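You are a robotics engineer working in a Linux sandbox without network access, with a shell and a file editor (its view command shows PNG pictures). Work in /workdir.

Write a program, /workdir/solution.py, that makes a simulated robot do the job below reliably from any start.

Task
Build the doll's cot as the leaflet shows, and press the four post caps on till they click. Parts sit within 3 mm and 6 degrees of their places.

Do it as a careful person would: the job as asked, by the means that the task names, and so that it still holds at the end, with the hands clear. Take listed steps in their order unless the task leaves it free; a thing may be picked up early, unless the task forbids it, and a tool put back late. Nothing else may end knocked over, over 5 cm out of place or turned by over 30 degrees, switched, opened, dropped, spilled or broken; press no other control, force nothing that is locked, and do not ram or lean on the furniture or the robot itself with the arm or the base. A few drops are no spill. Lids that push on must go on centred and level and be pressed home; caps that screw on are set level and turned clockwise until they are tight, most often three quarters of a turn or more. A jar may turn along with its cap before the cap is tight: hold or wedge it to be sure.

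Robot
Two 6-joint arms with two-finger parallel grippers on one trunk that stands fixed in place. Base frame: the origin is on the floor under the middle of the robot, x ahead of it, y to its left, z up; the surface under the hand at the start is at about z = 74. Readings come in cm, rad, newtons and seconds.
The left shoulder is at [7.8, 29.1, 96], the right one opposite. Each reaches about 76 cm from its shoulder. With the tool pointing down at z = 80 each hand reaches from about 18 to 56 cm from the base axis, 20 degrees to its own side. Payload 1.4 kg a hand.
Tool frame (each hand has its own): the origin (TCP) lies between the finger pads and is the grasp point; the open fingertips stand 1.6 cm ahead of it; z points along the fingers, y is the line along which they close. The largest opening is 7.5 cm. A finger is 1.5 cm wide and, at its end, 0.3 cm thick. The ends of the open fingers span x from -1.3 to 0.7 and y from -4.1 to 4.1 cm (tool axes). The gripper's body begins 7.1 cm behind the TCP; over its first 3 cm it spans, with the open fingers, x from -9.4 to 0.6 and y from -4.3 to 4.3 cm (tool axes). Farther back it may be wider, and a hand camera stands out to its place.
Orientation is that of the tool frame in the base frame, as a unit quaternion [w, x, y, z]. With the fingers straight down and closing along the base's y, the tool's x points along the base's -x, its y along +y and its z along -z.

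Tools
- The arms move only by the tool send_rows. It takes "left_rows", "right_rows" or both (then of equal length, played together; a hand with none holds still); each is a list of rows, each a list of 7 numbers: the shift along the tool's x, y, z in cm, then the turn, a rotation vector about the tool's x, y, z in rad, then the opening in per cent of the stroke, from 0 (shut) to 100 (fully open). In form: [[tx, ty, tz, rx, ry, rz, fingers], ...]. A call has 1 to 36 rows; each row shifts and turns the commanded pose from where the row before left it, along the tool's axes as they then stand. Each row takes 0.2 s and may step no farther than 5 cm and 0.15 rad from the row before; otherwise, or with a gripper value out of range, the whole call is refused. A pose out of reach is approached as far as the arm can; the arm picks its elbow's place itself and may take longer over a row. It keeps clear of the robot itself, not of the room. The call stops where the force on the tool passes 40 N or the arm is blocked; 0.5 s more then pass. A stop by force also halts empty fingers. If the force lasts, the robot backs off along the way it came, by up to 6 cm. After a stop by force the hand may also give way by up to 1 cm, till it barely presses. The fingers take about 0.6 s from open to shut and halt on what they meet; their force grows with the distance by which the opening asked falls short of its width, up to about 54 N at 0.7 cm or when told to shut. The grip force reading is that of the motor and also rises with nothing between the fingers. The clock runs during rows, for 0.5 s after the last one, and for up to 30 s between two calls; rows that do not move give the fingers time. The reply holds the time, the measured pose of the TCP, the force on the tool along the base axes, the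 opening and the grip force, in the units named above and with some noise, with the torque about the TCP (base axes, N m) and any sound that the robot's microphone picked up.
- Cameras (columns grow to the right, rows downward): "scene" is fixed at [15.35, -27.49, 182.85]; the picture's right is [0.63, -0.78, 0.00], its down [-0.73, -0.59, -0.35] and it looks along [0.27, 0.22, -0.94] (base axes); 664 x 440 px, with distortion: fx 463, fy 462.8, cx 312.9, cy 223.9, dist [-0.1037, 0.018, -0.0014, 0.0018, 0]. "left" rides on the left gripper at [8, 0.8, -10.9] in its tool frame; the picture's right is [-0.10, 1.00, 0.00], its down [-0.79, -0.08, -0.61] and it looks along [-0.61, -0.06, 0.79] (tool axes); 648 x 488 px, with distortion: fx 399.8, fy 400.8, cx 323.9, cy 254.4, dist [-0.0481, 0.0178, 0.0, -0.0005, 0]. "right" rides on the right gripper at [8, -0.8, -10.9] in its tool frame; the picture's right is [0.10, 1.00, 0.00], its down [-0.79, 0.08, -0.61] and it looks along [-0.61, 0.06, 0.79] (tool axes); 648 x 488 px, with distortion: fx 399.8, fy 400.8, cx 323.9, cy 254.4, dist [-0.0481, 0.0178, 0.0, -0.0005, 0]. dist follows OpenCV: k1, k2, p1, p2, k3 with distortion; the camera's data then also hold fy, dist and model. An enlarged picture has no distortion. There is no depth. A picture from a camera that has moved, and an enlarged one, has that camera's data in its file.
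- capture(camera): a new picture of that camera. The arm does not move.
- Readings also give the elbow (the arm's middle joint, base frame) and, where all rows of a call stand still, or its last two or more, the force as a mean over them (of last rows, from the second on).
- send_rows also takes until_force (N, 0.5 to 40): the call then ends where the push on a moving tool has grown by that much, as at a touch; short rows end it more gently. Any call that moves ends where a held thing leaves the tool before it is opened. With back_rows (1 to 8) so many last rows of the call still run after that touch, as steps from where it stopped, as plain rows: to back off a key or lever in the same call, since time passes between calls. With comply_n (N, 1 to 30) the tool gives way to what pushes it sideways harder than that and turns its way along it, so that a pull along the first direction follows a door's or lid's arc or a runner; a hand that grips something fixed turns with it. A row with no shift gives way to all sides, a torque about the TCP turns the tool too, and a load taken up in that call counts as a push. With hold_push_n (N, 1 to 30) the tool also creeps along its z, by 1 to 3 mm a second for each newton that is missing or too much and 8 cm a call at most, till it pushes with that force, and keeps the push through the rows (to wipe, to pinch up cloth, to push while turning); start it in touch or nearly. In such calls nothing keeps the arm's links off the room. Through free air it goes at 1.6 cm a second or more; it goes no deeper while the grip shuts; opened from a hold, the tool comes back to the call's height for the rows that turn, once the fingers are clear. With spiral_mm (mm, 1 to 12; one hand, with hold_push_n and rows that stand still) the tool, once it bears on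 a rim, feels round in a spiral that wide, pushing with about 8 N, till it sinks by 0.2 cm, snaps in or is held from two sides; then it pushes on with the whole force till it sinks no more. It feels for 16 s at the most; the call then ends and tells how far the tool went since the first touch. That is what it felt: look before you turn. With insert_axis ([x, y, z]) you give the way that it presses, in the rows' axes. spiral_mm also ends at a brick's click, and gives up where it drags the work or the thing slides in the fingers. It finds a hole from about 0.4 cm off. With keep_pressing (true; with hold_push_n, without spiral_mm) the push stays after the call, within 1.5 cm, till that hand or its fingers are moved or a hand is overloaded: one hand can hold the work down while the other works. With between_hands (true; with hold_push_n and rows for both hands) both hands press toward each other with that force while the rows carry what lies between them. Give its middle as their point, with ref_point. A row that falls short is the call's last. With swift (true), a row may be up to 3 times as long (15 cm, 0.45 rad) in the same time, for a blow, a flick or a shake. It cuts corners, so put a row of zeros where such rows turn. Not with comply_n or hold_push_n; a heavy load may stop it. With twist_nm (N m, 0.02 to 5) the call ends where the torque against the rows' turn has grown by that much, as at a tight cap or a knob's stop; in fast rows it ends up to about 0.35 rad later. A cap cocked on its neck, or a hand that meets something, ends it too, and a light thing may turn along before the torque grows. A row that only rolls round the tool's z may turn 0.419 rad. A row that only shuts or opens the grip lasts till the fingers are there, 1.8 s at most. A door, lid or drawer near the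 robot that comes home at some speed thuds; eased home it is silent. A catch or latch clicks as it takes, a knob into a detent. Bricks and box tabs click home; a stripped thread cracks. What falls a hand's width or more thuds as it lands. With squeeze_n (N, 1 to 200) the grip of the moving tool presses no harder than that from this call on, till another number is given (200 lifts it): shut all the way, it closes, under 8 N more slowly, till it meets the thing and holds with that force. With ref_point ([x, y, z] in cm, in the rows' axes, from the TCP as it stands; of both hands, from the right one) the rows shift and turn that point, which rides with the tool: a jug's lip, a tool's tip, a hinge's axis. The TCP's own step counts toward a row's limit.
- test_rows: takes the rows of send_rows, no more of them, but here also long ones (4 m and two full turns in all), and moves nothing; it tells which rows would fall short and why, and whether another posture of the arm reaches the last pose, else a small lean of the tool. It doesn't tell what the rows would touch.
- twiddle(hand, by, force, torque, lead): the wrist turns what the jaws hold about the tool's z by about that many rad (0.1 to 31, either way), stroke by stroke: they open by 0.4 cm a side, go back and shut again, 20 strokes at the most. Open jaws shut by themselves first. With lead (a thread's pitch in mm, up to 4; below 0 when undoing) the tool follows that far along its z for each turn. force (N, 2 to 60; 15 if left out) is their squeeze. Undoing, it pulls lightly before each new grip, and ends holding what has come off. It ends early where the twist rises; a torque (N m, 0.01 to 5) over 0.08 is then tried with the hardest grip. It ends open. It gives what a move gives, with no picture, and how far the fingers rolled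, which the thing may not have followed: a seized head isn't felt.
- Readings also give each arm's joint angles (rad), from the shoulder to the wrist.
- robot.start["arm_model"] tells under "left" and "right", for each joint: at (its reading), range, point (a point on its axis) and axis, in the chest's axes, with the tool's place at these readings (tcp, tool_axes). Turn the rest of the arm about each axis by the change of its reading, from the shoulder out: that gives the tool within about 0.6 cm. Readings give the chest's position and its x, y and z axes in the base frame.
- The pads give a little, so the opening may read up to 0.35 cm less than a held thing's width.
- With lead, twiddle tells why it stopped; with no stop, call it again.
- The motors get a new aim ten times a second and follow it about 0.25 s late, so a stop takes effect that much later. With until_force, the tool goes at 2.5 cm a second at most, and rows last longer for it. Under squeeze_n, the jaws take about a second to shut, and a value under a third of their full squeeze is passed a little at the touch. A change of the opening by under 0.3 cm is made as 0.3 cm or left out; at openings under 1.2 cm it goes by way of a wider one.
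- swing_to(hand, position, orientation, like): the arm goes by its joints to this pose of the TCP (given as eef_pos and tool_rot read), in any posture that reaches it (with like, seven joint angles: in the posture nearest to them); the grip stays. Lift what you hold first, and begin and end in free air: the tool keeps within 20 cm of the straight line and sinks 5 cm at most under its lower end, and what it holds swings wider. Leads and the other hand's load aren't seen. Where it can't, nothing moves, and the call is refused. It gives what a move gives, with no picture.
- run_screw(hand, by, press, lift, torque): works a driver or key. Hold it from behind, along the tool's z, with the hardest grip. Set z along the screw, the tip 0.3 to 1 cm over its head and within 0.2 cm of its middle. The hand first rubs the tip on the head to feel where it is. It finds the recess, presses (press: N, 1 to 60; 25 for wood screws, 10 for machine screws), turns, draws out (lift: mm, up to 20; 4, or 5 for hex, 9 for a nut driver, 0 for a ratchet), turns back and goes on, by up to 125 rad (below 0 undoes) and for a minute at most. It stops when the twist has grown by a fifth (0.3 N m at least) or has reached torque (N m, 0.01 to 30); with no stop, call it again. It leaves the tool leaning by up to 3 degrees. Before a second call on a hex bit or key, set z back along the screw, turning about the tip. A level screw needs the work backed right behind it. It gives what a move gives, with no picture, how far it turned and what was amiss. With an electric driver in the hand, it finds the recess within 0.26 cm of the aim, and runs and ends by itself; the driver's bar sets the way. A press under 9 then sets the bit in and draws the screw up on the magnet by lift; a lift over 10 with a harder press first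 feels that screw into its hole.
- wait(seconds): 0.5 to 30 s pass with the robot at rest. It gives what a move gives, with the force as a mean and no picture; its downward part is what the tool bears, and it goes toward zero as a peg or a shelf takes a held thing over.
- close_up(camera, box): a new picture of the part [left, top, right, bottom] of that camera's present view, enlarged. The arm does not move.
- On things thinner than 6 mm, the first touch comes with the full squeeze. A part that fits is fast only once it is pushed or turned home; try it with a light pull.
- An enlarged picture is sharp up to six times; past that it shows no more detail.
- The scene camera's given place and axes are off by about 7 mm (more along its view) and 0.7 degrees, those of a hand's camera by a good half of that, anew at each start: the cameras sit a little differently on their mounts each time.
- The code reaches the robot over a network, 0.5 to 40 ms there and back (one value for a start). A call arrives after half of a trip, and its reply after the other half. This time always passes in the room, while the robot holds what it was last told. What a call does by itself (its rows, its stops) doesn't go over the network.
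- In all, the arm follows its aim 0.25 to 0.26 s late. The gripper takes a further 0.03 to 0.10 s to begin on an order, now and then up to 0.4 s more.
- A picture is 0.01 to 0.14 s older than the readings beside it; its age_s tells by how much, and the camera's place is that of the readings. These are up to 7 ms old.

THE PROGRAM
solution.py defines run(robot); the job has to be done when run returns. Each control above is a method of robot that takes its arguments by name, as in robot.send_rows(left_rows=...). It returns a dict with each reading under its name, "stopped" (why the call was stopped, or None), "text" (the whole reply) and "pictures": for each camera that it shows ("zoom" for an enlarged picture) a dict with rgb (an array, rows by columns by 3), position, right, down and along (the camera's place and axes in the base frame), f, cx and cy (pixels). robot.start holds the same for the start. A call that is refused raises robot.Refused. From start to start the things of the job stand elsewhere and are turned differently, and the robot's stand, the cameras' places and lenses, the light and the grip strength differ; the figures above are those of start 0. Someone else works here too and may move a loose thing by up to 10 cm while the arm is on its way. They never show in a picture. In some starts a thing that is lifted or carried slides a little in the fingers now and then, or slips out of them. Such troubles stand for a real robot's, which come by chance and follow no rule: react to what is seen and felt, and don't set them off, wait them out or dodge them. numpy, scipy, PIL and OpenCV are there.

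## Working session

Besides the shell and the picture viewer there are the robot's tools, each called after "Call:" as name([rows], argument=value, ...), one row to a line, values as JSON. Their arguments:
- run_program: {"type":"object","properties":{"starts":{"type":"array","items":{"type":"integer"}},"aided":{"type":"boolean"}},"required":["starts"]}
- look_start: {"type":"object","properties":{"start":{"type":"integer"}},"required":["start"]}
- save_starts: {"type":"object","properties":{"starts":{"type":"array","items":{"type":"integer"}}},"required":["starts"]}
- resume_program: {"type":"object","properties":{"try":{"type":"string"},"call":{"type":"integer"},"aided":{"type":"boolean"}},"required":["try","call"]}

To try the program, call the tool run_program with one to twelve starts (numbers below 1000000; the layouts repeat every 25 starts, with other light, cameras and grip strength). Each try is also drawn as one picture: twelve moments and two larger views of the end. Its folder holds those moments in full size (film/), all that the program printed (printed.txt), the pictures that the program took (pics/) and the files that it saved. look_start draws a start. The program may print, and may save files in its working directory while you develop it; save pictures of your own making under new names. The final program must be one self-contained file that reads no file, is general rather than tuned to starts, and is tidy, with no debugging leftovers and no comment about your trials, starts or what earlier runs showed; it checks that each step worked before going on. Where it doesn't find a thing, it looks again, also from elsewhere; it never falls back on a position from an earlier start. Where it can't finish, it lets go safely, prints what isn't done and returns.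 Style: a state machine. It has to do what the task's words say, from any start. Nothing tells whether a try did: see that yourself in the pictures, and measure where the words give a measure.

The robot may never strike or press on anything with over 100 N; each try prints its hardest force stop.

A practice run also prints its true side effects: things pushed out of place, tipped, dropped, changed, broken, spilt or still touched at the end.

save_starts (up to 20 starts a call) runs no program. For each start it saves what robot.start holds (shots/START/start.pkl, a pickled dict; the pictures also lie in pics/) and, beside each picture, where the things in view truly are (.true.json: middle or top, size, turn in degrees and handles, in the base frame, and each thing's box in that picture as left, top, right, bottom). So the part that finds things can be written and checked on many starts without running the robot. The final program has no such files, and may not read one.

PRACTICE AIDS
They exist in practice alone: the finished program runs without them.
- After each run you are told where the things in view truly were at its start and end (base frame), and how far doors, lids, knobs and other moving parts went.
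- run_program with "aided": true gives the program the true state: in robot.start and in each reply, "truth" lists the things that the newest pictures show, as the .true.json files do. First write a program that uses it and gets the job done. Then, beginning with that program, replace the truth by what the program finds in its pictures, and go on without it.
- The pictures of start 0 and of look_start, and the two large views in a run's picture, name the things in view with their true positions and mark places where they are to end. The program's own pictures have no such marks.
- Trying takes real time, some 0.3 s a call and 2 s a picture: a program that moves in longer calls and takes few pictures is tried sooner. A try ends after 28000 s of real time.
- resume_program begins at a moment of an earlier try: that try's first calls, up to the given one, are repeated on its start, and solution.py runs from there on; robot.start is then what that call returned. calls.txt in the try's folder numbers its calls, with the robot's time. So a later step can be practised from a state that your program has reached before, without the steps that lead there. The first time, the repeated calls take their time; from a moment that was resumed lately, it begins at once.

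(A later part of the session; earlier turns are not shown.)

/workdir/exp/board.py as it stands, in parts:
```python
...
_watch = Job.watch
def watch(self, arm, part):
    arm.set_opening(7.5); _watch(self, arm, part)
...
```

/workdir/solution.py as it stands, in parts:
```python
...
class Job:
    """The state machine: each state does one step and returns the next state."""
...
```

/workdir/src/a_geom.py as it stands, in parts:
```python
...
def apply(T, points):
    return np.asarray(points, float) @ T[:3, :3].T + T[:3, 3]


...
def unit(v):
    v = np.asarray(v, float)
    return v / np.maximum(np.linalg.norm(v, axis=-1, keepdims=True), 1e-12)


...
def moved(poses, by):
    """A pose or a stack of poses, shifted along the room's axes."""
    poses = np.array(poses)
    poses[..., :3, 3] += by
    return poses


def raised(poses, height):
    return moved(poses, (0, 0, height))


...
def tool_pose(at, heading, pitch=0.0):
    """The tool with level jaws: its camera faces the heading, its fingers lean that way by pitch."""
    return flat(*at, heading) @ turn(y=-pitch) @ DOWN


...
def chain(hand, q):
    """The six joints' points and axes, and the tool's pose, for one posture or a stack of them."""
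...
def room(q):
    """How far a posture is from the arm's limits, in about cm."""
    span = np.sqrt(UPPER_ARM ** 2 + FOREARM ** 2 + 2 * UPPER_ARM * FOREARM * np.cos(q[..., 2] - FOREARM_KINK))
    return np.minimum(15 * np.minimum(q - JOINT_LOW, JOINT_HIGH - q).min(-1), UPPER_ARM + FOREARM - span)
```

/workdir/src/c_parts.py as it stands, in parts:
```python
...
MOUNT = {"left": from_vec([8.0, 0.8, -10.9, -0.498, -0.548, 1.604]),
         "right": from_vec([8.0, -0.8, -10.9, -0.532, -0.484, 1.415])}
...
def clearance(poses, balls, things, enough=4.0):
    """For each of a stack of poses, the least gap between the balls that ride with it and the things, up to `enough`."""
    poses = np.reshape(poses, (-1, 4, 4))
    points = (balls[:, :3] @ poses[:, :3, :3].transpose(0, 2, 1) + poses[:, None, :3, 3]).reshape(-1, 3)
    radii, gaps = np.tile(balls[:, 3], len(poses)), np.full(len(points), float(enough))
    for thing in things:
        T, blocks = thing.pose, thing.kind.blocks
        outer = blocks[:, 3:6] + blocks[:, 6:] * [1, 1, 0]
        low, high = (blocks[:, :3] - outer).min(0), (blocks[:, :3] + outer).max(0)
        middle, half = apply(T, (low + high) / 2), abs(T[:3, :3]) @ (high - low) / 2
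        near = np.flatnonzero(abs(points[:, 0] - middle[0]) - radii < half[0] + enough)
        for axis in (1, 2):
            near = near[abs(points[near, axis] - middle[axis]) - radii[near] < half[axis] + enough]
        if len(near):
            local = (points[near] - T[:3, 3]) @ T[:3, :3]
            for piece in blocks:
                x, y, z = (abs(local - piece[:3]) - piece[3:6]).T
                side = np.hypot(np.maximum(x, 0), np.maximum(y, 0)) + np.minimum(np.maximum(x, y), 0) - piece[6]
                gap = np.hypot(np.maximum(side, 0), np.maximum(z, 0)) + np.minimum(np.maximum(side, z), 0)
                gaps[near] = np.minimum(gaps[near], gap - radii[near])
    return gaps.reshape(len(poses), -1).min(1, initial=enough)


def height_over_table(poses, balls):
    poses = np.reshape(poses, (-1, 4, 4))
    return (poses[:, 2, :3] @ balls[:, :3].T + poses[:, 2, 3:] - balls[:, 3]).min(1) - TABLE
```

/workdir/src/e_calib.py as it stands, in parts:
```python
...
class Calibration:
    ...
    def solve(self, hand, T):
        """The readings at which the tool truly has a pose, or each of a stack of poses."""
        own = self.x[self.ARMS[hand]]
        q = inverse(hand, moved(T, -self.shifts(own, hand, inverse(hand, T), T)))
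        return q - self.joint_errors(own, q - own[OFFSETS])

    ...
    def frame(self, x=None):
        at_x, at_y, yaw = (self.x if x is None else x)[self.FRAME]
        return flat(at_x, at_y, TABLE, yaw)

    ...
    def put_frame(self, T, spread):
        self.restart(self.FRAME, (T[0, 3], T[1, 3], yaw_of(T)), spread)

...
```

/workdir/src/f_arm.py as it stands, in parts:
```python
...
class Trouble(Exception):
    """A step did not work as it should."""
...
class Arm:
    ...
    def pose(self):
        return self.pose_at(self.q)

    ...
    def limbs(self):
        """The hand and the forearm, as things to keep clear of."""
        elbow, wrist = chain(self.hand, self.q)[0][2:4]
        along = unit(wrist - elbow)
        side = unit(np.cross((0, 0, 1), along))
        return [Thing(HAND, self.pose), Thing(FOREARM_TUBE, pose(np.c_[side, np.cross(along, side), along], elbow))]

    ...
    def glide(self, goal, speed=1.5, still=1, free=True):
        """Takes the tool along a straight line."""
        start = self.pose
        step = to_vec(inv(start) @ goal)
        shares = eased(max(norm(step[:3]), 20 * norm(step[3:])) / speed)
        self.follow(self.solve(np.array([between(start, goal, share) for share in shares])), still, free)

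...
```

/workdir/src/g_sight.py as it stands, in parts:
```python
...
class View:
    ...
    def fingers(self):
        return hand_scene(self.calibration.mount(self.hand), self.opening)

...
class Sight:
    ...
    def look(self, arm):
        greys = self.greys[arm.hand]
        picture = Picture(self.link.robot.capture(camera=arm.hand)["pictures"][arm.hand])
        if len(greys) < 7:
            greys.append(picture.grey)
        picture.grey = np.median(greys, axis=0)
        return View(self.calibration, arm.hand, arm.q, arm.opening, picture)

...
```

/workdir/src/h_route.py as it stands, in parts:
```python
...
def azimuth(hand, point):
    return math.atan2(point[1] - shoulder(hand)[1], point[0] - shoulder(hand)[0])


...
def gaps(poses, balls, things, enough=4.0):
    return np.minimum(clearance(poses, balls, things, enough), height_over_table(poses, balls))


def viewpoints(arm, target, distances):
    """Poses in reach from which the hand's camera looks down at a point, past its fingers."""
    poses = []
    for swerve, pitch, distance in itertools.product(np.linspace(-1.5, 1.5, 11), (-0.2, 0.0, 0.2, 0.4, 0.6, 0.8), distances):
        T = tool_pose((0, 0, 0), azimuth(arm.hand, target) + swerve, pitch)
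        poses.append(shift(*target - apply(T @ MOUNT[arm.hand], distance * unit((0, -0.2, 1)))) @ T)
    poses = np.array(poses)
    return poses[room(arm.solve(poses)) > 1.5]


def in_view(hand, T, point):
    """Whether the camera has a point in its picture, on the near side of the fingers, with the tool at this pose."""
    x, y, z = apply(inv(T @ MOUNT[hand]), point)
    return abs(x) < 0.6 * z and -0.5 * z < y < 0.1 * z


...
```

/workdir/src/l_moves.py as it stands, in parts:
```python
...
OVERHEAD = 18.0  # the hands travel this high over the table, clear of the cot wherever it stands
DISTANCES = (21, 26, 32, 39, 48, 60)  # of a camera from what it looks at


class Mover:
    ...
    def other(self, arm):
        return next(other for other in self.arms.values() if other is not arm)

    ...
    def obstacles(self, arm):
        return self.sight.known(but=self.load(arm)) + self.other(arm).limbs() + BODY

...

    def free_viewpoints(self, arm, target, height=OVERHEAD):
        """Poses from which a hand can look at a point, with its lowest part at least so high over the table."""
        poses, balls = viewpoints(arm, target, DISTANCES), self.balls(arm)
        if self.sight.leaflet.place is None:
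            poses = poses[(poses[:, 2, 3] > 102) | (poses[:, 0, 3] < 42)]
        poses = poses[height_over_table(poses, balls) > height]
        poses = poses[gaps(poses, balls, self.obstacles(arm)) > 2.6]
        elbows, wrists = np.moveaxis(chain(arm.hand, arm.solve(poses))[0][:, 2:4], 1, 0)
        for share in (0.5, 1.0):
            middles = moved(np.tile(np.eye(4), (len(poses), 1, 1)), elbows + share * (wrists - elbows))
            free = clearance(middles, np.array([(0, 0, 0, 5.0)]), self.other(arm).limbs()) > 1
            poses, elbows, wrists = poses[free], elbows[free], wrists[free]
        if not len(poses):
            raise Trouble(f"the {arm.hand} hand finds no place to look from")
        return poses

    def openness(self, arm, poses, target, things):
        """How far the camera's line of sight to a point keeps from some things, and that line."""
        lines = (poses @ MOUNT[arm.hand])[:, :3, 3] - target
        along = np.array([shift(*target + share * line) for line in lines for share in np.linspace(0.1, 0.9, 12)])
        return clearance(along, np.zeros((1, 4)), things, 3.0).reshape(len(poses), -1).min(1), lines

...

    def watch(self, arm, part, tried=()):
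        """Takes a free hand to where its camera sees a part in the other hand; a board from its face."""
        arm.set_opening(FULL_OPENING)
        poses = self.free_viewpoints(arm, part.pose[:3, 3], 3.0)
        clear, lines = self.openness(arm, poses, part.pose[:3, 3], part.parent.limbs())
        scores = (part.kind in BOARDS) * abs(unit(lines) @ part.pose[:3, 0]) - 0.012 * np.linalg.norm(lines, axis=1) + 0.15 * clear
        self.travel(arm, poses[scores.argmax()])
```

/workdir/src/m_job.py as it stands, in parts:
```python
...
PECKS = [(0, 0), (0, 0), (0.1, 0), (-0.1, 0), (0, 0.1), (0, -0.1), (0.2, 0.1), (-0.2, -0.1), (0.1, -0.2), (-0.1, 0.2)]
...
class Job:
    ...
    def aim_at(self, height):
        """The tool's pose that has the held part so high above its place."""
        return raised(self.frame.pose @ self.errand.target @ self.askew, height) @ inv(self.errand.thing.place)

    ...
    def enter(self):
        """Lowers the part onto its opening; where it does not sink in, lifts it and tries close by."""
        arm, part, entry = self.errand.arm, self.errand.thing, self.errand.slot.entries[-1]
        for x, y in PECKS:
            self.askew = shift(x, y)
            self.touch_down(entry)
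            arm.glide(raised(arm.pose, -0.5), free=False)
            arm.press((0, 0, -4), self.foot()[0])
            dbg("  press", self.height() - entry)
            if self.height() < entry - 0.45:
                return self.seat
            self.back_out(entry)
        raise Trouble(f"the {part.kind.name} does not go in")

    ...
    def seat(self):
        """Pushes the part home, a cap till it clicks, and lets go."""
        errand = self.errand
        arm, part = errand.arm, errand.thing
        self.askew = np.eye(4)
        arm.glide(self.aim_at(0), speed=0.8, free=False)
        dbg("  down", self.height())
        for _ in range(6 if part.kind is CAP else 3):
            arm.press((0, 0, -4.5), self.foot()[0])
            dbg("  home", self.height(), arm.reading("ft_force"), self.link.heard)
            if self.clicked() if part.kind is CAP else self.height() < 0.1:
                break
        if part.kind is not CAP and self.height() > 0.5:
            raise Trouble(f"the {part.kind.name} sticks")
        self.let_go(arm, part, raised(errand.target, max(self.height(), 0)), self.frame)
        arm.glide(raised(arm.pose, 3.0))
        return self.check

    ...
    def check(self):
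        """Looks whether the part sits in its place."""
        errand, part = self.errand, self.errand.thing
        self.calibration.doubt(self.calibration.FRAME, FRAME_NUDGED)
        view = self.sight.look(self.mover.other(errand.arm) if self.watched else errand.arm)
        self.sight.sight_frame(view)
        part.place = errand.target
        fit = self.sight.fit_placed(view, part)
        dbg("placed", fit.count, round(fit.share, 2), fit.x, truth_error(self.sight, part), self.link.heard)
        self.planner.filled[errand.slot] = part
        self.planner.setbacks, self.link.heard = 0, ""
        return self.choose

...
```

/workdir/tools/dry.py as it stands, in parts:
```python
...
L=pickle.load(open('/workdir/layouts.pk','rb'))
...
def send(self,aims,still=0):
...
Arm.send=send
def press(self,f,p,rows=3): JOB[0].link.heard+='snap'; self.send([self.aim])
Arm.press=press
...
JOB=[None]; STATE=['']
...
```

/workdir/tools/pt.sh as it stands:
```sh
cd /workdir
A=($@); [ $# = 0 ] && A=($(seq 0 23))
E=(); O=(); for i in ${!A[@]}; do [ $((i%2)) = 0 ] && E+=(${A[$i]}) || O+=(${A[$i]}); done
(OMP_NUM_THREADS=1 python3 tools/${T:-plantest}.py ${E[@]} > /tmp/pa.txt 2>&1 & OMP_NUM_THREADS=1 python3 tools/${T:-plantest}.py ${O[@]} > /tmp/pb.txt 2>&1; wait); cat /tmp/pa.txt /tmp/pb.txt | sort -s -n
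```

```bash
cd /workdir && python3 - <<'E'
import re
p='src/c_parts.py'; s=open(p).read()
s=s.replace("return gaps.reshape(len(poses), -1).min(1, initial=enough)","return gaps.reshape(len(poses), len(balls)).min(1)")
open(p,'w').write(s)
p='src/l_moves.py'; s=open(p).read()
old=s[s.index("    def free_viewpoints"):s.index("    def openness")]
new='''    def free_viewpoints(self, arm, target, height=OVERHEAD):
        """Poses from which a hand can look at a point; if it can, with its lowest part at least so high over the table."""
        poses, balls = viewpoints(arm, target, DISTANCES), self.balls(arm)
        if self.sight.leaflet.place is None:
            poses = poses[(poses[:, 2, 3] > 102) | (poses[:, 0, 3] < 42)]
        poses = poses[gaps(poses, balls, self.obstacles(arm)) > 2.6]
        joints = chain(arm.hand, arm.solve(poses))[0]
        forearms = [moved(np.tile(np.eye(4), (len(poses), 1, 1)), at) for at in (joints[:, 2:4].mean(1), joints[:, 3])]
        poses = poses[clearance(forearms, np.array([(0, 0, 0, 5.0)]), self.other(arm).limbs()).reshape(2, -1).min(0) > 1]
        if not len(poses):
            raise Trouble(f"the {arm.hand} hand finds no place to look from")
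        heights = height_over_table(poses, balls)
        return poses[heights >= min(height, np.sort(heights)[-6:][0])]

'''
s=s.replace(old,new).replace("def watch(self, arm, part, tried=()):","def watch(self, arm, part):")
open(p,'w').write(s)
p='tools/dry.py'; s=open(p).read()
s=s.replace("def press(self,f,p,rows=3): JOB[0].link.heard+='snap'; self.send([self.aim])","def press(self,f,p,rows=3): JOB[0].link.heard+='snap'; self.send([self.solve(raised(self.pose,-0.35 if STATE[0]!='seat' else 0))])")
open(p,'w').write(s)
E
cat tools/build.py tools/devwrap.py tools/dbg.py; cat exp/all.py; ls exp
```

```text
"""build.py [final] | [extra.py ...] [resume=path]"""
import sys,glob,base64
s=''.join(open(f).read() for f in sorted(glob.glob('/workdir/src/*.py')))
a=sys.argv[1:]
if a!=['final']:
    s+=open('/workdir/tools/devwrap.py').read()
    for x in a:
        if x.startswith('resume='): s+=f"\nRESUME={base64.b64encode(open(x[7:],'rb').read())!r}\n"
        else: s+='\n'+open(x).read()
open('/workdir/solution.py','w').write(s)
compile(s,'solution.py','exec')


# ================================================================ development wrapper
import pickle, time, io, base64, traceback, sys
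np.set_printoptions(precision=3, suppress=True, linewidth=200)
LOG = open("log.txt", "w")
CALLS = [0]
PICS = [0]
T0 = time.process_time()


def dbg(*a):
    print(f"[{CALLS[0]} p{PICS[0]} {time.process_time() - T0:.0f}s]", *a, file=LOG, flush=True)


class Spy:
    def __init__(s, robot):
        s.robot, s.start, s.Refused, s.truth, s.trace = robot, robot.start, robot.Refused, {}, []

    def __getattr__(s, name):
        def f(**k):
            CALLS[0] += 1
            r = getattr(s.robot, name)(**k)
            if r.get("pictures"):
                PICS[0] += 1
                s.last_truth = r.get("truth")
            if r.get("stopped"):
                dbg("STOPPED", r["stopped"])
            t = r.get("text", "")
            if r.get("heard"):
                dbg("HEARD", r["heard"])
            if "sound" in t or "short" in t or "click" in t or "thud" in t:
                dbg("TEXT", [l for l in t.split("\n") if any(w in l for w in ("sound", "short", "click", "thud"))])
            return r
        return f


class Pk(pickle.Pickler):
    def persistent_id(s, o):
        if isinstance(o, Spy):
            return "ROBOT"
        if isinstance(o, Picture) and not s.pictures:
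            return "NONE"
        if o is NO_FORCE:
            return "NO_FORCE"
        if isinstance(o, Slot):
            return SLOTS.index(o)
        if isinstance(o, (Kind, type)):
            for k, v in globals().items():
                if v is o and k not in ("Rotation", "ConvexHull", "ROBOT"):
                    return k


def dump(job, name, state, pictures=False):
    with open(name, "wb") as f:
        p = Pk(f); p.pictures = pictures; p.dump((job, state, CALLS[0]))


def undump(data, robot):
    u = pickle.Unpickler(io.BytesIO(data))
    u.persistent_load = lambda k: robot if k == "ROBOT" else None if k == "NONE" else SLOTS[k] if isinstance(k, int) else globals()[k]
    return u.load()


_look = Sight.look
VIEWS = []
def look(self, arm):
    v = _look(self, arm)
    VIEWS.append(dict(pic=PICS[0], call=CALLS[0], hand=v.hand, q=v.q, opening=v.opening, grey=v.picture.grey, x=self.calibration.x.copy(), P=self.calibration.P.copy(), gripped=self.calibration.gripped, readings={k: v for k, v in self.link.readings.items() if k not in ('pictures', 'truth')}, poses=[None if t.root.place is None else t.pose for t in self.kit], truth=self.link.robot.last_truth))
    v.number = PICS[0]
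    return v
Sight.look = look

_sf = Sight.sight_frame
def sight_frame(self, view, wide=False):
    f = _sf(self, view, wide)
    dbg("frame in", view.number, view.hand, f and f"{f.count} {f.share:.2f} {f.colour:.2f} {f.support:.2f} x={norm(f.x):.1f}", self.calibration.x[56:59])
    return f
Sight.sight_frame = sight_frame

def truth_error(sight, part):
    """estimated minus true centre of the part, in the frame's axes"""
    th = sight.link.robot.last_truth or []
    F = [t for t in th if t["name"] == "cot frame"]
    if not F:
        return None
    yaw = math.radians(F[0]["yaw"]); own = yaw_of(sight.frame.pose)
    T = flat(*F[0]["centre"][:2], 74, own + wrap(yaw - own, math.pi))
    mine = apply(inv(sight.frame.pose) @ part.pose, (0, 0, part.kind.height / 2))
    best = min(th, key=lambda t: norm(apply(inv(T), t["centre"]) - mine) + 9 * (t is F[0]))
    return (mine - apply(inv(T), best["centre"])).round(2), best["tilt"]


def fs(f):
    return f and f"n={f.count} {f.share:.2f} {f.colour:.2f} {f.support:.2f} x={norm(f.x):.1f}"
_sh = Sight.sight_held
def sight_held(self, view, part):
    f = _sh(self, view, part)
    dbg("  held in", view.number, fs(f), self.calibration.x[59:], "ERR", truth_error(self, part))
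    return f
Sight.sight_held = sight_held
_sl = Sight.sight_loose
def sight_loose(self, view, root):
    f = _sl(self, view, root)
    dbg("  loose", root.kind.name, view.number, fs(f))
    return f
Sight.sight_loose = sight_loose


def run(robot):
    spy = Spy(robot)
    if RESUME:
        job, state, CALLS[0] = undump(base64.b64decode(RESUME), spy)
        state = getattr(job, state)
    else:
        job = Job(spy)
        state = job.survey
    try:
        while state:
            p = getattr(job, "errand", None)
            dbg("==", state.__name__, *([p.arm.hand, p.thing.kind.name, p.thing.pose[:2, 3].round(), "to", p.target[:3, 3].round(1), f"pitch {math.acos(min(1, -p.grasp[2, 2])):.2f} at", p.grasp[:3, 3].round(1), f"cost {p.cost:.1f}"] if p and state.__name__ in ("approach", "hand_over", "carry") else []))
            dump(job, f"state_{CALLS[0]:04d}_{state.__name__}.pk", state.__name__)
            if STOP(job, state):
                break
            state = job.step(state) if hasattr(job, "step") else state()
    except Exception:
        dbg(traceback.format_exc())
        print("EXC", traceback.format_exc()[-300:])
    dump(job, "state_end.pk", state and state.__name__)
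    pickle.dump(VIEWS, open("views.pk", "wb"))
    dbg("end")
    END(job)


RESUME = None
STOP = lambda job, state: False
END = lambda job: None
import cv2, numpy as np, pickle, json, sys, glob
sys.path.insert(0,'/workdir/tools')
from mont import mont
np.set_printoptions(precision=3,suppress=True,linewidth=170)
def load(*names):
    ns={}
    if not names: names=[f.split('/')[-1][:-3] for f in sorted(glob.glob('/workdir/src/*.py'))]
    [exec(compile(open(f'/workdir/src/{n}.py').read(),f'/workdir/src/{n}.py','exec'),ns) for n in names]
    return ns
def loadpic(path):
    d=json.load(open(path.replace('.png','.json'))); d['rgb']=cv2.imread(path)[:,:,::-1]; return d
def draw(ns,pic,scene,outlines=(),k=2,wire=True):
    im=cv2.resize(pic.rgb[:,:,::-1].astype(np.uint8),None,fx=k,fy=k,interpolation=cv2.INTER_CUBIC)
    P=lambda p:(int(round((p[0]+0.5)*k-0.5)),int(round((p[1]+0.5)*k-0.5)))
    if wire:
      for body,T in scene:
        if not len(body.samples): continue
        pts=ns['apply'](T,body.samples[:,:3]); px=pic.project(pts); ok=pic.inside(px)&(pts[:,2]>1)
        n=body.samples[:,6:].reshape(-1,2,3)@T[:3,:3].T; fc=np.einsum('nij,nj->ni',n,pts)<0
        ok&=(fc[:,0]!=fc[:,1])|((n[:,0]*n[:,1]).sum(1)<0.8)
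        d,_=ns['cast'](scene,ns['unit'](pts[ok])); vis=d>np.linalg.norm(pts[ok],axis=1)-0.1
        for p in px[ok][vis]: cv2.circle(im,P(p),1,(255,255,0),-1)
    for o in outlines:
        m=np.full(len(o.points),9.); m[o.found]=abs(o.misses(scene[o.index][1]))[o.found]
        px=pic.project(ns['apply'](scene[o.index][1],o.points))
        for p,e in zip(px,m): cv2.circle(im,P(p),1,(0,255,0) if e<1 else (0,0,255),-1)
    return im
import io
def loadjob(ns,path):
    u=pickle.Unpickler(open(path,'rb')); u.persistent_load=lambda k: None if k in("ROBOT","NONE") else ns['SLOTS'][k] if isinstance(k,int) else ns[k]
    return u.load()
def truth_of(s):
    th={}
    for c in ['scene','left','right']:
        for t in json.load(open(f'/workdir/shots/{s%25}/pics/000_{c}.true.json'))['things']: th[(t['name'],tuple(t['centre']))]=t
    return list(th.values())
def runpic(run,n):
    fs=sorted(glob.glob(f'/workdir/runs/{run}/pics/*.png')); return fs[n]
def views_of(ns,d,cal):
    fs=[f for f in sorted(glob.glob(d+'/pics/*.png'),key=lambda f:int(f.split('/')[-1].split('_')[0])) if not f.split('/')[-1].startswith('000')]
    V=pickle.load(open(d+'/views.pk','rb'))
    def get(n):
        v=[v for v in V if v['pic']==n][0]
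        w=ns['View'](cal,v['hand'],v['q'],v['opening'],ns['Picture'](loadpic(fs[n-1]),v['grey'])); w.truth=v['truth']; w.number=n; return w
    return get
def restore(ns,d,n,state=None):
    """job as it was just before picture n was used; the view"""
    V=pickle.load(open(d+'/views.pk','rb')); v=[v for v in V if v['pic']==n][0]
    fs=sorted(f for f in glob.glob(d+'/state_[0-9]*.pk') if int(f.split('/')[-1].split('_')[1])<v['call'])
    import os; fs.sort(key=os.path.getmtime)
    job,_,_=loadjob(ns,state or fs[-1]); job.calibration.x=v['x'].copy()
    if 'P' in v: job.calibration.P=v['P'].copy(); job.calibration.gripped=v['gripped']; job.link.readings=v['readings']
    else:
        T=ns['forward'](v['hand'],v['q']); x,y,z,w=ns['Rotation'].from_matrix(T[:3,:3]).as_quat()
        job.link.readings=dict(job.link.readings); job.link.readings.update({v['hand']+'_eef_pos':T[:3,3],v['hand']+'_tool_rot':[w,x,y,z]})
    job.sight.frame.place=job.calibration.frame()
    for t in job.sight.kit:
        if isinstance(t.parent,ns['Arm']): t.place=job.calibration.held()
    return job,views_of(ns,d,job.calibration)(n)
def spyfits(ns):
    fits=[]; init=ns['Fit'].__init__
    def f(self,*a,**k):
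        init(self,*a,**k); fits.append(self); print('   fit',self.count,self.hits,round(self.share,2),round(self.colour,2),round(self.support,2),self.x.round(2))
    ns['Fit'].__init__=f; return fits
END = lambda job: print("filled", len(job.planner.filled), CALLS, PICS, round(time.process_time()-T0))
all.py
board.py
cap.py
near.py
selfmap.py
survey.py
```

```bash
cd /workdir && time T=dry bash tools/pt.sh 0 5
```

```text
0: drag:slat set_:rame t t t hand:oard d d e e e e e e e e <frame carry 69> l l <frame carry 96> p p p p {The cot is built and its caps have clicked on.} [3644, 547] 25s
5: drag:slat t t t d d e e e e e e e e <frame carry 74> l l <frame enter 92> p p p p {The cot is built and its caps have clicked on.} [3317, 514] 12s
real	0m25.837s
user	0m38.520s
sys	0m0.357s
```

```bash
cd /workdir && time T=dry bash tools/pt.sh 1 2 3 4 6 7 8 9 10 11 12 13 14 15 16 17 18 19 20 21 22 23
```

```text
1: drag:slat set_:rame t t t d d <frame carry 50> <frame enter 48> e e e <frame enter 99> <held spindle enter 25> e <placed spindle 4> e e e e <frame carry 81> l l <frame carry 82> <frame enter 91> p <frame carry 91> <frame enter 90> p p p {The cot is built and its caps have clicked on.} [3541, 543] 22s
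2: set_:rail set_: cap set_:rame t t t hand:oard d d <frame carry 99> e e <placed spindle 32> e e e e e <held spindle enter 30> e <placed spindle 14> <frame carry 74> <frame enter 72> l l p <frame carry 82> <frame enter 92> p p p {The cot is built and its caps have clicked on.} [3803, 589] 20s
3: set_:slat set_: cap set_:rame t t t d hand:oard d e e e e e e e e <frame carry 89> <frame enter 95> l l <frame carry 80> <frame enter 89> p <frame carry 96> p p p {The cot is built and its caps have clicked on.} [3755, 604] 22s
4: drag:slat <gap drag -0.1> set_:slat t t t d <gap seat 0.1> d e e e e e e e e <frame carry 78> <frame enter 96> l l <frame carry 80> <frame enter 89> p p p p {The cot is built and its caps have clicked on.} [3401, 541] 12s
6: set_:rame set_: cap <gap set_down -0.1> <gap set_down -0.6> <gap set_down -0.0> t t t d d e e e e e e e <frame carry 99> <held spindle enter 31> e <placed spindle 14> <frame carry 68> l l p p p p {The cot is built and its caps have clicked on.} [3450, 544] 19s
7: t t t d d e e e e e e e e <frame carry 55> l l <frame carry 80> <frame enter 88> p p p p {The cot is built and its caps have clicked on.} [3421, 510] 13s
8: {Setback: the right hand finds no place to look from.} {Not done: slat, slat, slat, headboard, headboard, spindle, spindle, spindle, spindle, spindle, spindle, spindle, spindle, top rail, top rail, post cap, post cap, post cap, post cap} [354, 40] 5s
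9: t t t hand:oard d d <frame carry 99> e <placed spindle 23> e e e e e e e <frame carry 65> <frame carry 99> l l <frame carry 94> <frame enter 97> p p p p {The cot is built and its caps have clicked on.} [3321, 515] 12s
10: drag:slat set_: cap set_:rame drag:slat set_:slat t t t <frame enter_board 98> d d <frame enter 99> e e e e e e e e <frame carry 62> <frame carry 99> <frame enter 97> l l p p p p {The cot is built and its caps have clicked on.} [3735, 585] 23s
11: t t t d hand:oard d e e e e e e <held spindle enter 31> e <placed spindle 14> e <frame carry 97> l l <frame carry 98> p <frame carry 85> <frame enter 84> p p p {The cot is built and its caps have clicked on.} [3414, 524] 13s
12: set_:slat set_: cap set_:rame set_: cap t t t hand:oard d d <frame carry 94> <frame enter 88> e e e e e e e e <frame carry 56> <frame carry 99> <frame enter 97> l l <frame carry 89> <frame enter 96> p p p p {The cot is built and its caps have clicked on.} [3850, 590] 20s
13: drag:slat set_:slat set_:rame t t t <gap seat 0.1> d d e e e <held spindle enter 25> e <placed spindle 4> e e e <held spindle enter 30> e <placed spindle 14> l l <frame enter 99> p <frame carry 80> <frame enter 89> p p p {The cot is built and its caps have clicked on.} [3662, 553] 18s
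14: set_:rame t t t d d e e e e e e e e <frame carry 71> <frame enter 95> l l p p p <frame carry 91> <frame enter 90> p {The cot is built and its caps have clicked on.} [3412, 527] 15s
15: set_:rame t t t d d <frame carry 50> <frame enter 48> <held spindle enter 4> e <placed spindle 4> e e <held spindle enter 31> e <placed spindle 14> e e e e <frame enter 95> l l p <frame carry 89> <frame enter 92> p p p {The cot is built and its caps have clicked on.} [3377, 529] 19s
16: set_: cap set_:rame t t t d d e e e e e e e e <frame carry 85> <frame enter 98> l l p p p p {The cot is built and its caps have clicked on.} [3421, 543] 17s
17: t t t d d e e e e e e e e l l <frame carry 80> <frame enter 89> p p p p {The cot is built and its caps have clicked on.} [3214, 506] 11s
18: drag:slat set_:slat set_:rail set_: cap set_:rame t t t <gap seat 0.1> d d e e e e e e e e <frame enter 96> l l <frame carry 92> <frame enter 99> p <frame carry 80> <frame enter 89> p p p {The cot is built and its caps have clicked on.} [4104, 620] 27s
19: t t t d d <frame carry 54> <frame enter 53> e e <frame enter 93> e e e e e <frame carry 89> <frame enter 75> e <frame carry 80> l l <frame carry 92> <frame enter 89> p p p p {The cot is built and its caps have clicked on.} [3140, 513] 11s
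20: set_:slat t t t d hand:oard d e e e e <frame carry 91> <held spindle carry 24> <held spindle enter 18> e e e e <frame carry 75> <frame carry 99> <frame enter 98> l l <frame carry 92> <frame enter 99> p p p p {The cot is built and its caps have clicked on.} [3441, 535] 13s
21: set_:rame t t t drag:rail hand:oard d d e e e e e e e <held spindle enter 31> e <placed spindle 14> <frame carry 71> <frame carry 99> <frame enter 97> l l p <frame carry 82> <frame enter 92> p p p {The cot is built and its caps have clicked on.} [3582, 541] 19s
22: t t t d d e e e e e e e e <frame carry 93> l l p p p p {The cot is built and its caps have clicked on.} [3091, 506] 11s
23: t t t d hand:oard d e e e e e e e e <frame enter 95> l l <frame carry 80> <frame enter 89> p <frame carry 96> p p p {The cot is built and its caps have clicked on.} [3428, 517] 11s
real	3m13.308s
user	5m49.935s
sys	0m1.198s
```

```bash
cd /workdir && cat > /tmp/t8.py <<'E'
import sys; sys.argv=['x']
exec(open('/workdir/tools/dry.py').read())
JOB[0]=job=Job(R)
for t,p in zip(job.sight.kit,L[8]): t.place=p
job.calibration.put_frame(job.frame.place,np.ones(3)*.1)
job.views=[job.sight.look(a) for a in job.arms.values()]
state=job.calibrate
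try:
  while state:
    STATE[0]=state.__name__; state=state()
except Exception: traceback.print_exc(limit=5)
e=job.errand; print(e.thing.kind.name,e.thing.pose[:3,3],e.arm.hand, job.frame.pose[:3,3], job.sight.leaflet.pose[:3,3])
arm=e.arm; tg=apply(e.thing.pose,(0,0,.5)); P=viewpoints(arm,tg,DISTANCES); print(len(P)); print(gaps(P,job.mover.balls(arm),job.mover.obstacles(arm))); print(P[:,:3,3])
E
python3 /tmp/t8.py 2>&1 | tail -30
```

```text
 [  9.551 -30.451  90.69 ]
 [ 19.414 -29.599  82.511]
 [ 18.273 -30.212  87.34 ]
 [ 16.905 -30.949  93.136]
 [ 15.878 -31.032  86.892]
 [ 13.449 -32.131  92.267]
 [ 10.225 -33.233  90.69 ]
 [ 19.395 -29.504  82.511]
 [ 18.487 -30.428  87.34 ]
 [ 17.397 -31.536  93.136]
 [ 16.44  -31.918  86.892]
 [ 14.445 -33.686  92.267]
 [ 11.691 -35.692  90.69 ]
 [ 19.349 -29.42   82.511]
 [ 18.755 -30.571  87.34 ]
 [ 18.041 -31.951  93.136]
 [ 17.24  -32.599  86.892]
 [ 15.856 -34.878  92.267]
 [ 13.818 -37.608  90.69 ]
 [ 19.281 -29.353  82.511]
 [ 19.053 -30.628  87.34 ]
 [ 18.779 -32.158  93.136]
 [ 18.205 -33.013  86.892]
 [ 17.556 -35.599  92.267]
 [ 16.416 -38.81   90.69 ]
 [ 19.354 -30.594  87.34 ]
 [ 19.545 -32.137  93.136]
 [ 19.25  -33.124  86.892]
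 [ 19.394 -35.786  92.267]
 [ 19.151 -35.514  85.949]]
```

```bash
cd /workdir && python3 /tmp/t8.py 2>&1 | head -24
```

```text
Traceback (most recent call last):
  File "/tmp/t8.py", line 10, in <module>
    STATE[0]=state.__name__; state=state()
                                   ~~~~~^^
  File "/workdir/src/m_job.py", line 151, in approach
    self.seek(arm, thing, thing.pose @ errand.grasp)
    ~~~~~~~~~^^^^^^^^^^^^^^^^^^^^^^^^^^^^^^^^^^^^^^^
  File "/workdir/src/m_job.py", line 133, in seek
    for lookout in self.mover.lookouts(arm, middle, near, [other for other in self.planner.standing() if other.root is not thing.root]):
                   ~~~~~~~~~~~~~~~~~~~^^^^^^^^^^^^^^^^^^^^^^^^^^^^^^^^^^^^^^^^^^^^^^^^^^^^^^^^^^^^^^^^^^^^^^^^^^^^^^^^^^^^^^^^^^^^^^^^^
  File "/workdir/src/l_moves.py", line 69, in lookouts
    poses = self.free_viewpoints(arm, target)
  File "/workdir/src/l_moves.py", line 57, in free_viewpoints
    raise Trouble(f"the {arm.hand} hand finds no place to look from")
Trouble: the right hand finds no place to look from
post cap [ 19.093 -29.614  74.   ] right [ 42.729 -10.655  74.   ] [57.641 -2.663 74.   ]
64
[-0.625 -1.078 -0.879 -1.052 -0.934  0.206  0.1   -0.902 -1.516 -1.898 -1.946 -1.532 -1.96  -0.496 -1.866 -3.156 -3.706 -3.001 -2.412 -0.274 -4.358 -3.854 -6.218 -3.869
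 -2.412  0.176 -4.358 -3.261 -7.351 -3.831 -2.412  0.826 -4.358 -2.474 -5.931 -2.905 -2.412  0.375 -4.358 -3.174 -7.001 -1.404 -1.791  0.357 -2.56  -3.151 -5.287  0.344
  0.374  0.302 -1.384 -2.24  -2.762  0.412  0.609  0.097 -0.924 -0.792 -0.835 -0.035  0.032 -0.279  0.055 -0.331]
[[ 18.696 -28.679  87.34 ]
 [ 18.289 -27.179  93.136]
 [ 18.442 -26.161  86.892]
 [ 17.924 -23.545  92.267]
```

```bash
cd /workdir && python3 - <<'E'
p='src/h_route.py'; s=open(p).read()
old=s[s.index("def viewpoints"):s.index("def in_view")]
new='''def viewpoints(arm, target, distances, sightlines):
    """Poses in reach from which the hand's camera looks down at a point, along one of some lines past its fingers."""
    poses = []
    for swerve, pitch in itertools.product(np.linspace(-1.5, 1.5, 11), np.arange(-0.6, 0.9, 0.2)):
        T = tool_pose((0, 0, 0), azimuth(arm.hand, target) + swerve, pitch)
        poses += [moved(T, target - apply(T @ MOUNT[arm.hand], distance * unit(line))) for distance in distances for line in sightlines]
    poses = np.array(poses)
    return poses[room(arm.solve(poses)) > 1.5]


'''
s=s.replace(old,new); open(p,'w').write(s)
p='src/l_moves.py'; s=open(p).read()
old=s[s.index("    def free_viewpoints"):s.index("    def openness")]
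new='''    def free_viewpoints(self, arm, target, height=OVERHEAD):
        """Poses from which a hand can look at a point; if it can, with its lowest part at least so high over the table."""
        balls, found = self.balls(arm), np.zeros((0, 4, 4))
        for sightlines in SIGHTLINES:
            poses = viewpoints(arm, target, DISTANCES, sightlines)
            if self.sight.leaflet.place is None:
                poses = poses[(poses[:, 2, 3] > 102) | (poses[:, 0, 3] < 42)]
            poses = poses[gaps(poses, balls, self.obstacles(arm)) > 2.6]
            joints = chain(arm.hand, arm.solve(poses))[0]
            forearms = [moved(np.tile(np.eye(4), (len(poses), 1, 1)), at) for at in (joints[:, 2:4].mean(1), joints[:, 3])]
            apart = clearance(forearms, np.array([(0, 0, 0, 5.0)]), self.other(arm).limbs()).reshape(2, -1).min(0)
            found = np.vstack([found, poses[apart > 1]])
            if len(found) > 5:
                heights = height_over_table(found, balls)
                return found[heights >= min(height, np.sort(heights)[-6])]
        raise Trouble(f"the {arm.hand} hand finds no place to look from")

'''
s=s.replace(old,new).replace('''DISTANCES = (21, 26, 32, 39, 48, 60)  # of a camera from what it looks at
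''','''DISTANCES = (21, 26, 32, 39, 48, 60)  # of a camera from what it looks at
SIGHTLINES = [[(0, -0.2, 1)], [(0, -0.45, 1), (-0.45, -0.3, 1), (0.45, -0.3, 1)]]  # in its axes, the better ones first
''')
open(p,'w').write(s)
E
time T=dry bash tools/pt.sh 8 22
```

```text
8: set_: cap t t t d hand:oard d e e e e e e e e <frame carry 70> <frame enter 95> l l <frame carry 82> <frame enter 91> p p p p {The cot is built and its caps have clicked on.} [3471, 537] 13s
22: t t t d d e e e e e e e e <frame carry 93> l l p p p p {The cot is built and its caps have clicked on.} [3068, 506] 11s
real	0m13.824s
user	0m24.809s
sys	0m0.240s
```

```bash
cd /workdir && python3 - <<'E'
p='src/m_job.py'; s=open(p).read()
s=s.replace('''        self.askew = np.eye(4)
        arm.glide(self.aim_at(0), speed=0.8''','''        self.askew = np.eye(4)
        arm.glide(self.aim_at(0), speed=0.8''')
s=s.replace('''        arm, part, entry = self.errand.arm, self.errand.thing, self.errand.slot.entries[-1]
        for x, y in PECKS:''','''        arm, part, entry = self.errand.arm, self.errand.thing, self.errand.slot.entries[-1]
        self.link.heard = ""
        for x, y in PECKS:''')
s=s.replace('self.planner.setbacks, self.link.heard = 0, ""','self.planner.setbacks = 0')
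open(p,'w').write(s)
E
python3 tools/build.py exp/all.py
```

```text
(no output)
```

Call:
run_program(starts=[0,21,9,12], aided=true)

```text
start 0: the program ran to its end; ended at 2285 s after 1160 calls; force stops 0; side effects: none; picture: runs/025_start0/film.png
truly, at the start (base frame, cm): cot frame middle [44.6, -11.2, 82.0], turned -93.0 degrees; bed slat middle [55.6, -32.3, 74.5], turned -122.0 degrees; bed slat middle [30.4, -31.4, 74.5], turned -132.0 degrees; bed slat middle [70.0, -45.5, 74.5], turned -161.0 degrees; headboard middle [57.3, 23.2, 80.2], turned -55.0 degrees; footboard middle [61.7, 17.0, 78.7], turned -55.0 degrees; cot spindle middle [33.5, 26.5, 80.6], turned 166.0 degrees; cot spindle middle [32.4, 22.2, 80.6], turned 166.0 degrees; cot spindle middle [31.3, 17.8, 80.6], turned 166.0 degrees; cot spindle middle [30.2, 13.4, 80.6], turned 166.0 degrees; cot spindle middle [38.3, 25.3, 80.6], turned 166.0 degrees; cot spindle middle [37.2, 21.0, 80.6], turned 166.0 degrees; cot spindle middle [36.1, 16.6, 80.6], turned 166.0 degrees; cot spindle middle [35.1, 12.2, 80.6], turned 166.0 degrees; top rail middle [38.2, -39.8, 74.7], turned -90.0 degrees; top rail middle [43.4, -44.4, 74.7], turned -96.0 degrees
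truly, at the end (base frame, cm): cot frame middle [40.4, -8.1, 82.0], turned -75.0 degrees; bed slat middle [55.6, -32.3, 74.5], turned -122.0 degrees; bed slat middle [42.1, -14.7, 78.3], turned -75.0 degrees; bed slat middle [73.3, -45.0, 74.5], turned -169.0 degrees; headboard middle [57.3, 23.2, 80.2], turned -55.0 degrees; footboard middle [61.7, 17.0, 78.7], turned -55.0 degrees; cot spindle middle [33.5, 26.5, 80.6], turned 166.0 degrees; cot spindle middle [32.4, 22.2, 80.6], turned 166.0 degrees; cot spindle middle [31.3, 17.8, 80.6], turned 166.0 degrees; cot spindle middle [30.2, 13.4, 80.6], turned 166.0 degrees; cot spindle middle [38.3, 25.3, 80.6], turned 166.0 degrees; cot spindle middle [37.2, 21.0, 80.6], turned 166.0 degrees; cot spindle middle [36.1, 16.6, 80.6], turned 166.0 degrees; cot spindle middle [35.1, 12.2, 80.6], turned 166.0 degrees; top rail middle [38.2, -39.8, 74.7], turned -90.0 degrees; top rail middle [43.4, -44.4, 74.7], turned -96.0 degrees
Not done: slat, slat, headboard, headboard, spindle, spindle, spindle, spindle, spindle, spindle, spindle, spindle, top rail, top rail, post cap, post cap, post cap, post cap
filled 1 [1160] [297] 93

start 21: the program ran to its end; ended at 950 s after 470 calls; force stops 0; side effects: cot foot is still touched; picture: runs/025_start21/film.png
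truly, at the start (base frame, cm): cot frame middle [50.1, -13.6, 82.0], turned -152.0 degrees; bed slat middle [56.8, -64.4, 74.5], turned -76.0 degrees; bed slat middle [49.0, -33.4, 74.5], turned -109.0 degrees; bed slat middle [57.8, -41.4, 74.5], turned -86.0 degrees; headboard middle [67.4, 13.3, 80.2], turned -97.0 degrees; footboard middle [66.5, 5.7, 78.7], turned -97.0 degrees; cot spindle middle [40.0, 17.7, 80.6], turned -160.0 degrees; cot spindle middle [41.5, 13.5, 80.6], turned -160.0 degrees; cot spindle middle [43.0, 9.2, 80.6], turned -160.0 degrees; cot spindle middle [44.5, 5.0, 80.6], turned -160.0 degrees; cot spindle middle [44.7, 19.4, 80.6], turned -160.0 degrees; cot spindle middle [46.2, 15.1, 80.6], turned -160.0 degrees; cot spindle middle [47.7, 10.9, 80.6], turned -160.0 degrees; cot spindle middle [49.2, 6.7, 80.6], turned -160.0 degrees; top rail middle [69.5, -48.8, 74.7], turned -87.0 degrees; top rail middle [45.8, -58.4, 74.7], turned 85.0 degrees
truly, at the end (base frame, cm): cot frame middle [43.7, -13.6, 82.0], turned -90.0 degrees; bed slat middle [43.6, -13.7, 78.3], turned -90.0 degrees; bed slat middle [43.6, -20.5, 78.3], turned -90.0 degrees; bed slat middle [43.6, -6.8, 78.3], turned -90.0 degrees; headboard middle [67.4, 13.3, 80.2], turned -97.0 degrees; footboard middle [23.8, -7.3, 85.3], turned -174.0 degrees; cot spindle middle [40.0, 17.7, 80.6], turned -160.0 degrees; cot spindle middle [41.5, 13.5, 80.6], turned -160.0 degrees; cot spindle middle [43.0, 9.2, 80.6], turned -160.0 degrees; cot spindle middle [44.5, 5.0, 80.6], turned -160.0 degrees; cot spindle middle [44.7, 19.4, 80.6], turned -160.0 degrees; cot spindle middle [46.2, 15.1, 80.6], turned -160.0 degrees; cot spindle middle [47.7, 10.9, 80.6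], turned -160.0 degrees; cot spindle middle [49.2, 6.7, 80.6], turned -160.0 degrees; top rail middle [67.0, -48.4, 74.7], turned -88.0 degrees; top rail middle [45.8, -58.4, 74.7], turned 85.0 degrees
Setback: the fingers missed the footboard.
Setback: the fingers missed the footboard.
Setback: the fingers missed the footboard.
Setback: the fingers missed the footboard.
Setback: the fingers missed the footboard.
Setback: the fingers missed the footboard.
Setback: the fingers missed the footboard.
Setback: the fingers missed the footboard.
Setback: the fingers missed the footboard.
Setback: the fingers missed the footboard.
Not done: headboard, headboard, spindle, spindle, spindle, spindle, spindle, spindle, spindle, spindle, top rail, top rail, post cap, post cap, post cap, post cap
filled 3 [470] [76] 62

start 9: the program ran to its end; ended at 276 s after 152 calls; force stops 0; side effects: none; picture: runs/025_start9/film.png
truly, at the start (base frame, cm): cot frame middle [43.0, -3.6, 82.0], turned -82.0 degrees; bed slat middle [48.6, -28.9, 74.5], turned 90.0 degrees; bed slat middle [54.5, -39.6, 74.5], turned -18.0 degrees; bed slat middle [62.4, -51.3, 74.5], turned -90.0 degrees; headboard middle [62.3, 26.8, 80.2], turned -124.0 degrees; footboard middle [58.1, 20.5, 78.7], turned -124.0 degrees; cot spindle middle [31.0, 36.2, 80.6], turned -161.0 degrees; cot spindle middle [32.4, 31.9, 80.6], turned -161.0 degrees; cot spindle middle [33.9, 27.7, 80.6], turned -161.0 degrees; cot spindle middle [35.3, 23.4, 80.6], turned -161.0 degrees; cot spindle middle [35.7, 37.8, 80.6], turned -161.0 degrees; cot spindle middle [37.2, 33.5, 80.6], turned -161.0 degrees; cot spindle middle [38.6, 29.3, 80.6], turned -161.0 degrees; cot spindle middle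 [40.1, 25.0, 80.6], turned -161.0 degrees; top rail middle [38.0, -34.5, 74.7], turned -90.0 degrees; top rail middle [28.7, -22.7, 74.7], turned -92.0 degrees
truly, at the end (base frame, cm): cot frame middle [43.0, -3.6, 82.0], turned -82.0 degrees; bed slat middle [43.0, -3.6, 78.3], turned 98.0 degrees; bed slat middle [43.8, -10.4, 78.9], turned -82.0 degrees; bed slat middle [70.7, -51.9, 74.5], turned -90.0 degrees; headboard middle [62.3, 26.8, 80.2], turned -124.0 degrees; footboard middle [58.1, 20.5, 78.7], turned -124.0 degrees; cot spindle middle [31.0, 36.2, 80.6], turned -161.0 degrees; cot spindle middle [32.4, 31.9, 80.6], turned -161.0 degrees; cot spindle middle [33.9, 27.7, 80.6], turned -161.0 degrees; cot spindle middle [35.3, 23.4, 80.6], turned -161.0 degrees; cot spindle middle [35.7, 37.8, 80.6], turned -161.0 degrees; cot spindle middle [37.2, 33.5, 80.6], turned -161.0 degrees; cot spindle middle [38.6, 29.3, 80.6], turned -161.0 degrees; cot spindle middle [40.1, 25.0, 80.6], turned -161.0 degrees; top rail middle [38.0, -34.5, 74.7], turned -90.0 degrees; top rail middle [28.7, -22.7, 74.7], turned -92.0 degrees
Setback: there is no way to go on.
Setback: there is no way to go on.
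Setback: there is no way to go on.
Setback: there is no way to go on.
Setback: there is no way to go on.
Setback: there is no way to go on.
Setback: there is no way to go on.
Setback: there is no way to go on.
Setback: there is no way to go on.
Setback: there is no way to go on.
Not done: slat, headboard, headboard, spindle, spindle, spindle, spindle, spindle, spindle, spindle, spindle, top rail, top rail, post cap, post cap, post cap, post cap
filled 2 [152] [36] 31

start 12: the program ran to its end; ended at 483 s after 252 calls; force stops 2, the hardest at 40 N; side effects: none; picture: runs/025_start12/film.png
truly, at the start (base frame, cm): cot frame middle [53.4, -4.0, 82.0], turned 90.0 degrees; bed slat middle [63.2, -25.8, 74.5], turned -86.0 degrees; bed slat middle [65.6, -34.4, 74.5], turned -112.0 degrees; bed slat middle [64.2, -46.7, 74.5], turned 21.0 degrees; headboard middle [57.4, 24.3, 80.2], turned -97.0 degrees; footboard middle [56.5, 16.8, 78.7], turned -97.0 degrees; cot spindle middle [40.5, 37.5, 80.6], turned -179.0 degrees; cot spindle middle [40.6, 33.0, 80.6], turned -179.0 degrees; cot spindle middle [40.7, 28.5, 80.6], turned -179.0 degrees; cot spindle middle [40.8, 24.0, 80.6], turned -179.0 degrees; cot spindle middle [45.5, 37.6, 80.6], turned -179.0 degrees; cot spindle middle [45.6, 33.1, 80.6], turned -179.0 degrees; cot spindle middle [45.7, 28.6, 80.6], turned -179.0 degrees; cot spindle middle [45.8, 24.1, 80.6], turned -179.0 degrees; top rail middle [38.4, -37.6, 74.7], turned 71.0 degrees; top rail middle [52.0, -41.8, 74.7], turned 97.0 degrees
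truly, at the end (base frame, cm): cot frame middle [50.1, -6.4, 82.0], turned 123.0 degrees; bed slat middle [63.2, -25.8, 74.5], turned -86.0 degrees; bed slat middle [50.0, -6.5, 78.3], turned -57.0 degrees; bed slat middle [46.3, -0.7, 78.3], turned 123.0 degrees; headboard middle [57.4, 24.3, 80.2], turned -97.0 degrees; footboard middle [56.5, 16.8, 78.7], turned -97.0 degrees; cot spindle middle [40.5, 37.5, 80.6], turned -179.0 degrees; cot spindle middle [40.6, 33.0, 80.6], turned -179.0 degrees; cot spindle middle [40.7, 28.5, 80.6], turned -179.0 degrees; cot spindle middle [40.8, 24.0, 80.6], turned -179.0 degrees; cot spindle middle [45.5, 37.6, 80.6], turned -179.0 degrees; cot spindle middle [45.6, 33.1, 80.6], turned -179.0 degrees; cot spindle middle [45.7, 28.6, 80.6], turned -179.0 degrees; cot spindle middle [45.8, 24.1, 80.6], turned -179.0 degrees; top rail middle [38.4, -37.6, 74.7], turned 71.0 degrees; top rail middle [52.0, -41.8, 74.7], turned 97.0 degrees
Setback: the right arm stopped in row 4 (right hand): the force on the tool passed its limit at 40 N (the readings are from after the stop); the commanded pose is now the measured one.
Setback: the right arm stopped in row 2 (right hand): the force on the tool passed its limit at 40 N (the readings are from after the stop); the commanded pose is now the measured one.
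Setback: there is no way to go on.
Setback: there is no way to go on.
Setback: there is no way to go on.
Setback: there is no way to go on.
Setback: there is no way to go on.
Setback: there is no way to go on.
Setback: there is no way to go on.
Setback: there is no way to go on.
Setback: there is no way to go on.
Setback: there is no way to go on.
Not done: slat, headboard, headboard, spindle, spindle, spindle, spindle, spindle, spindle, spindle, spindle, top rail, top rail, post cap, post cap, post cap, post cap
filled 2 [252] [52] 90
```

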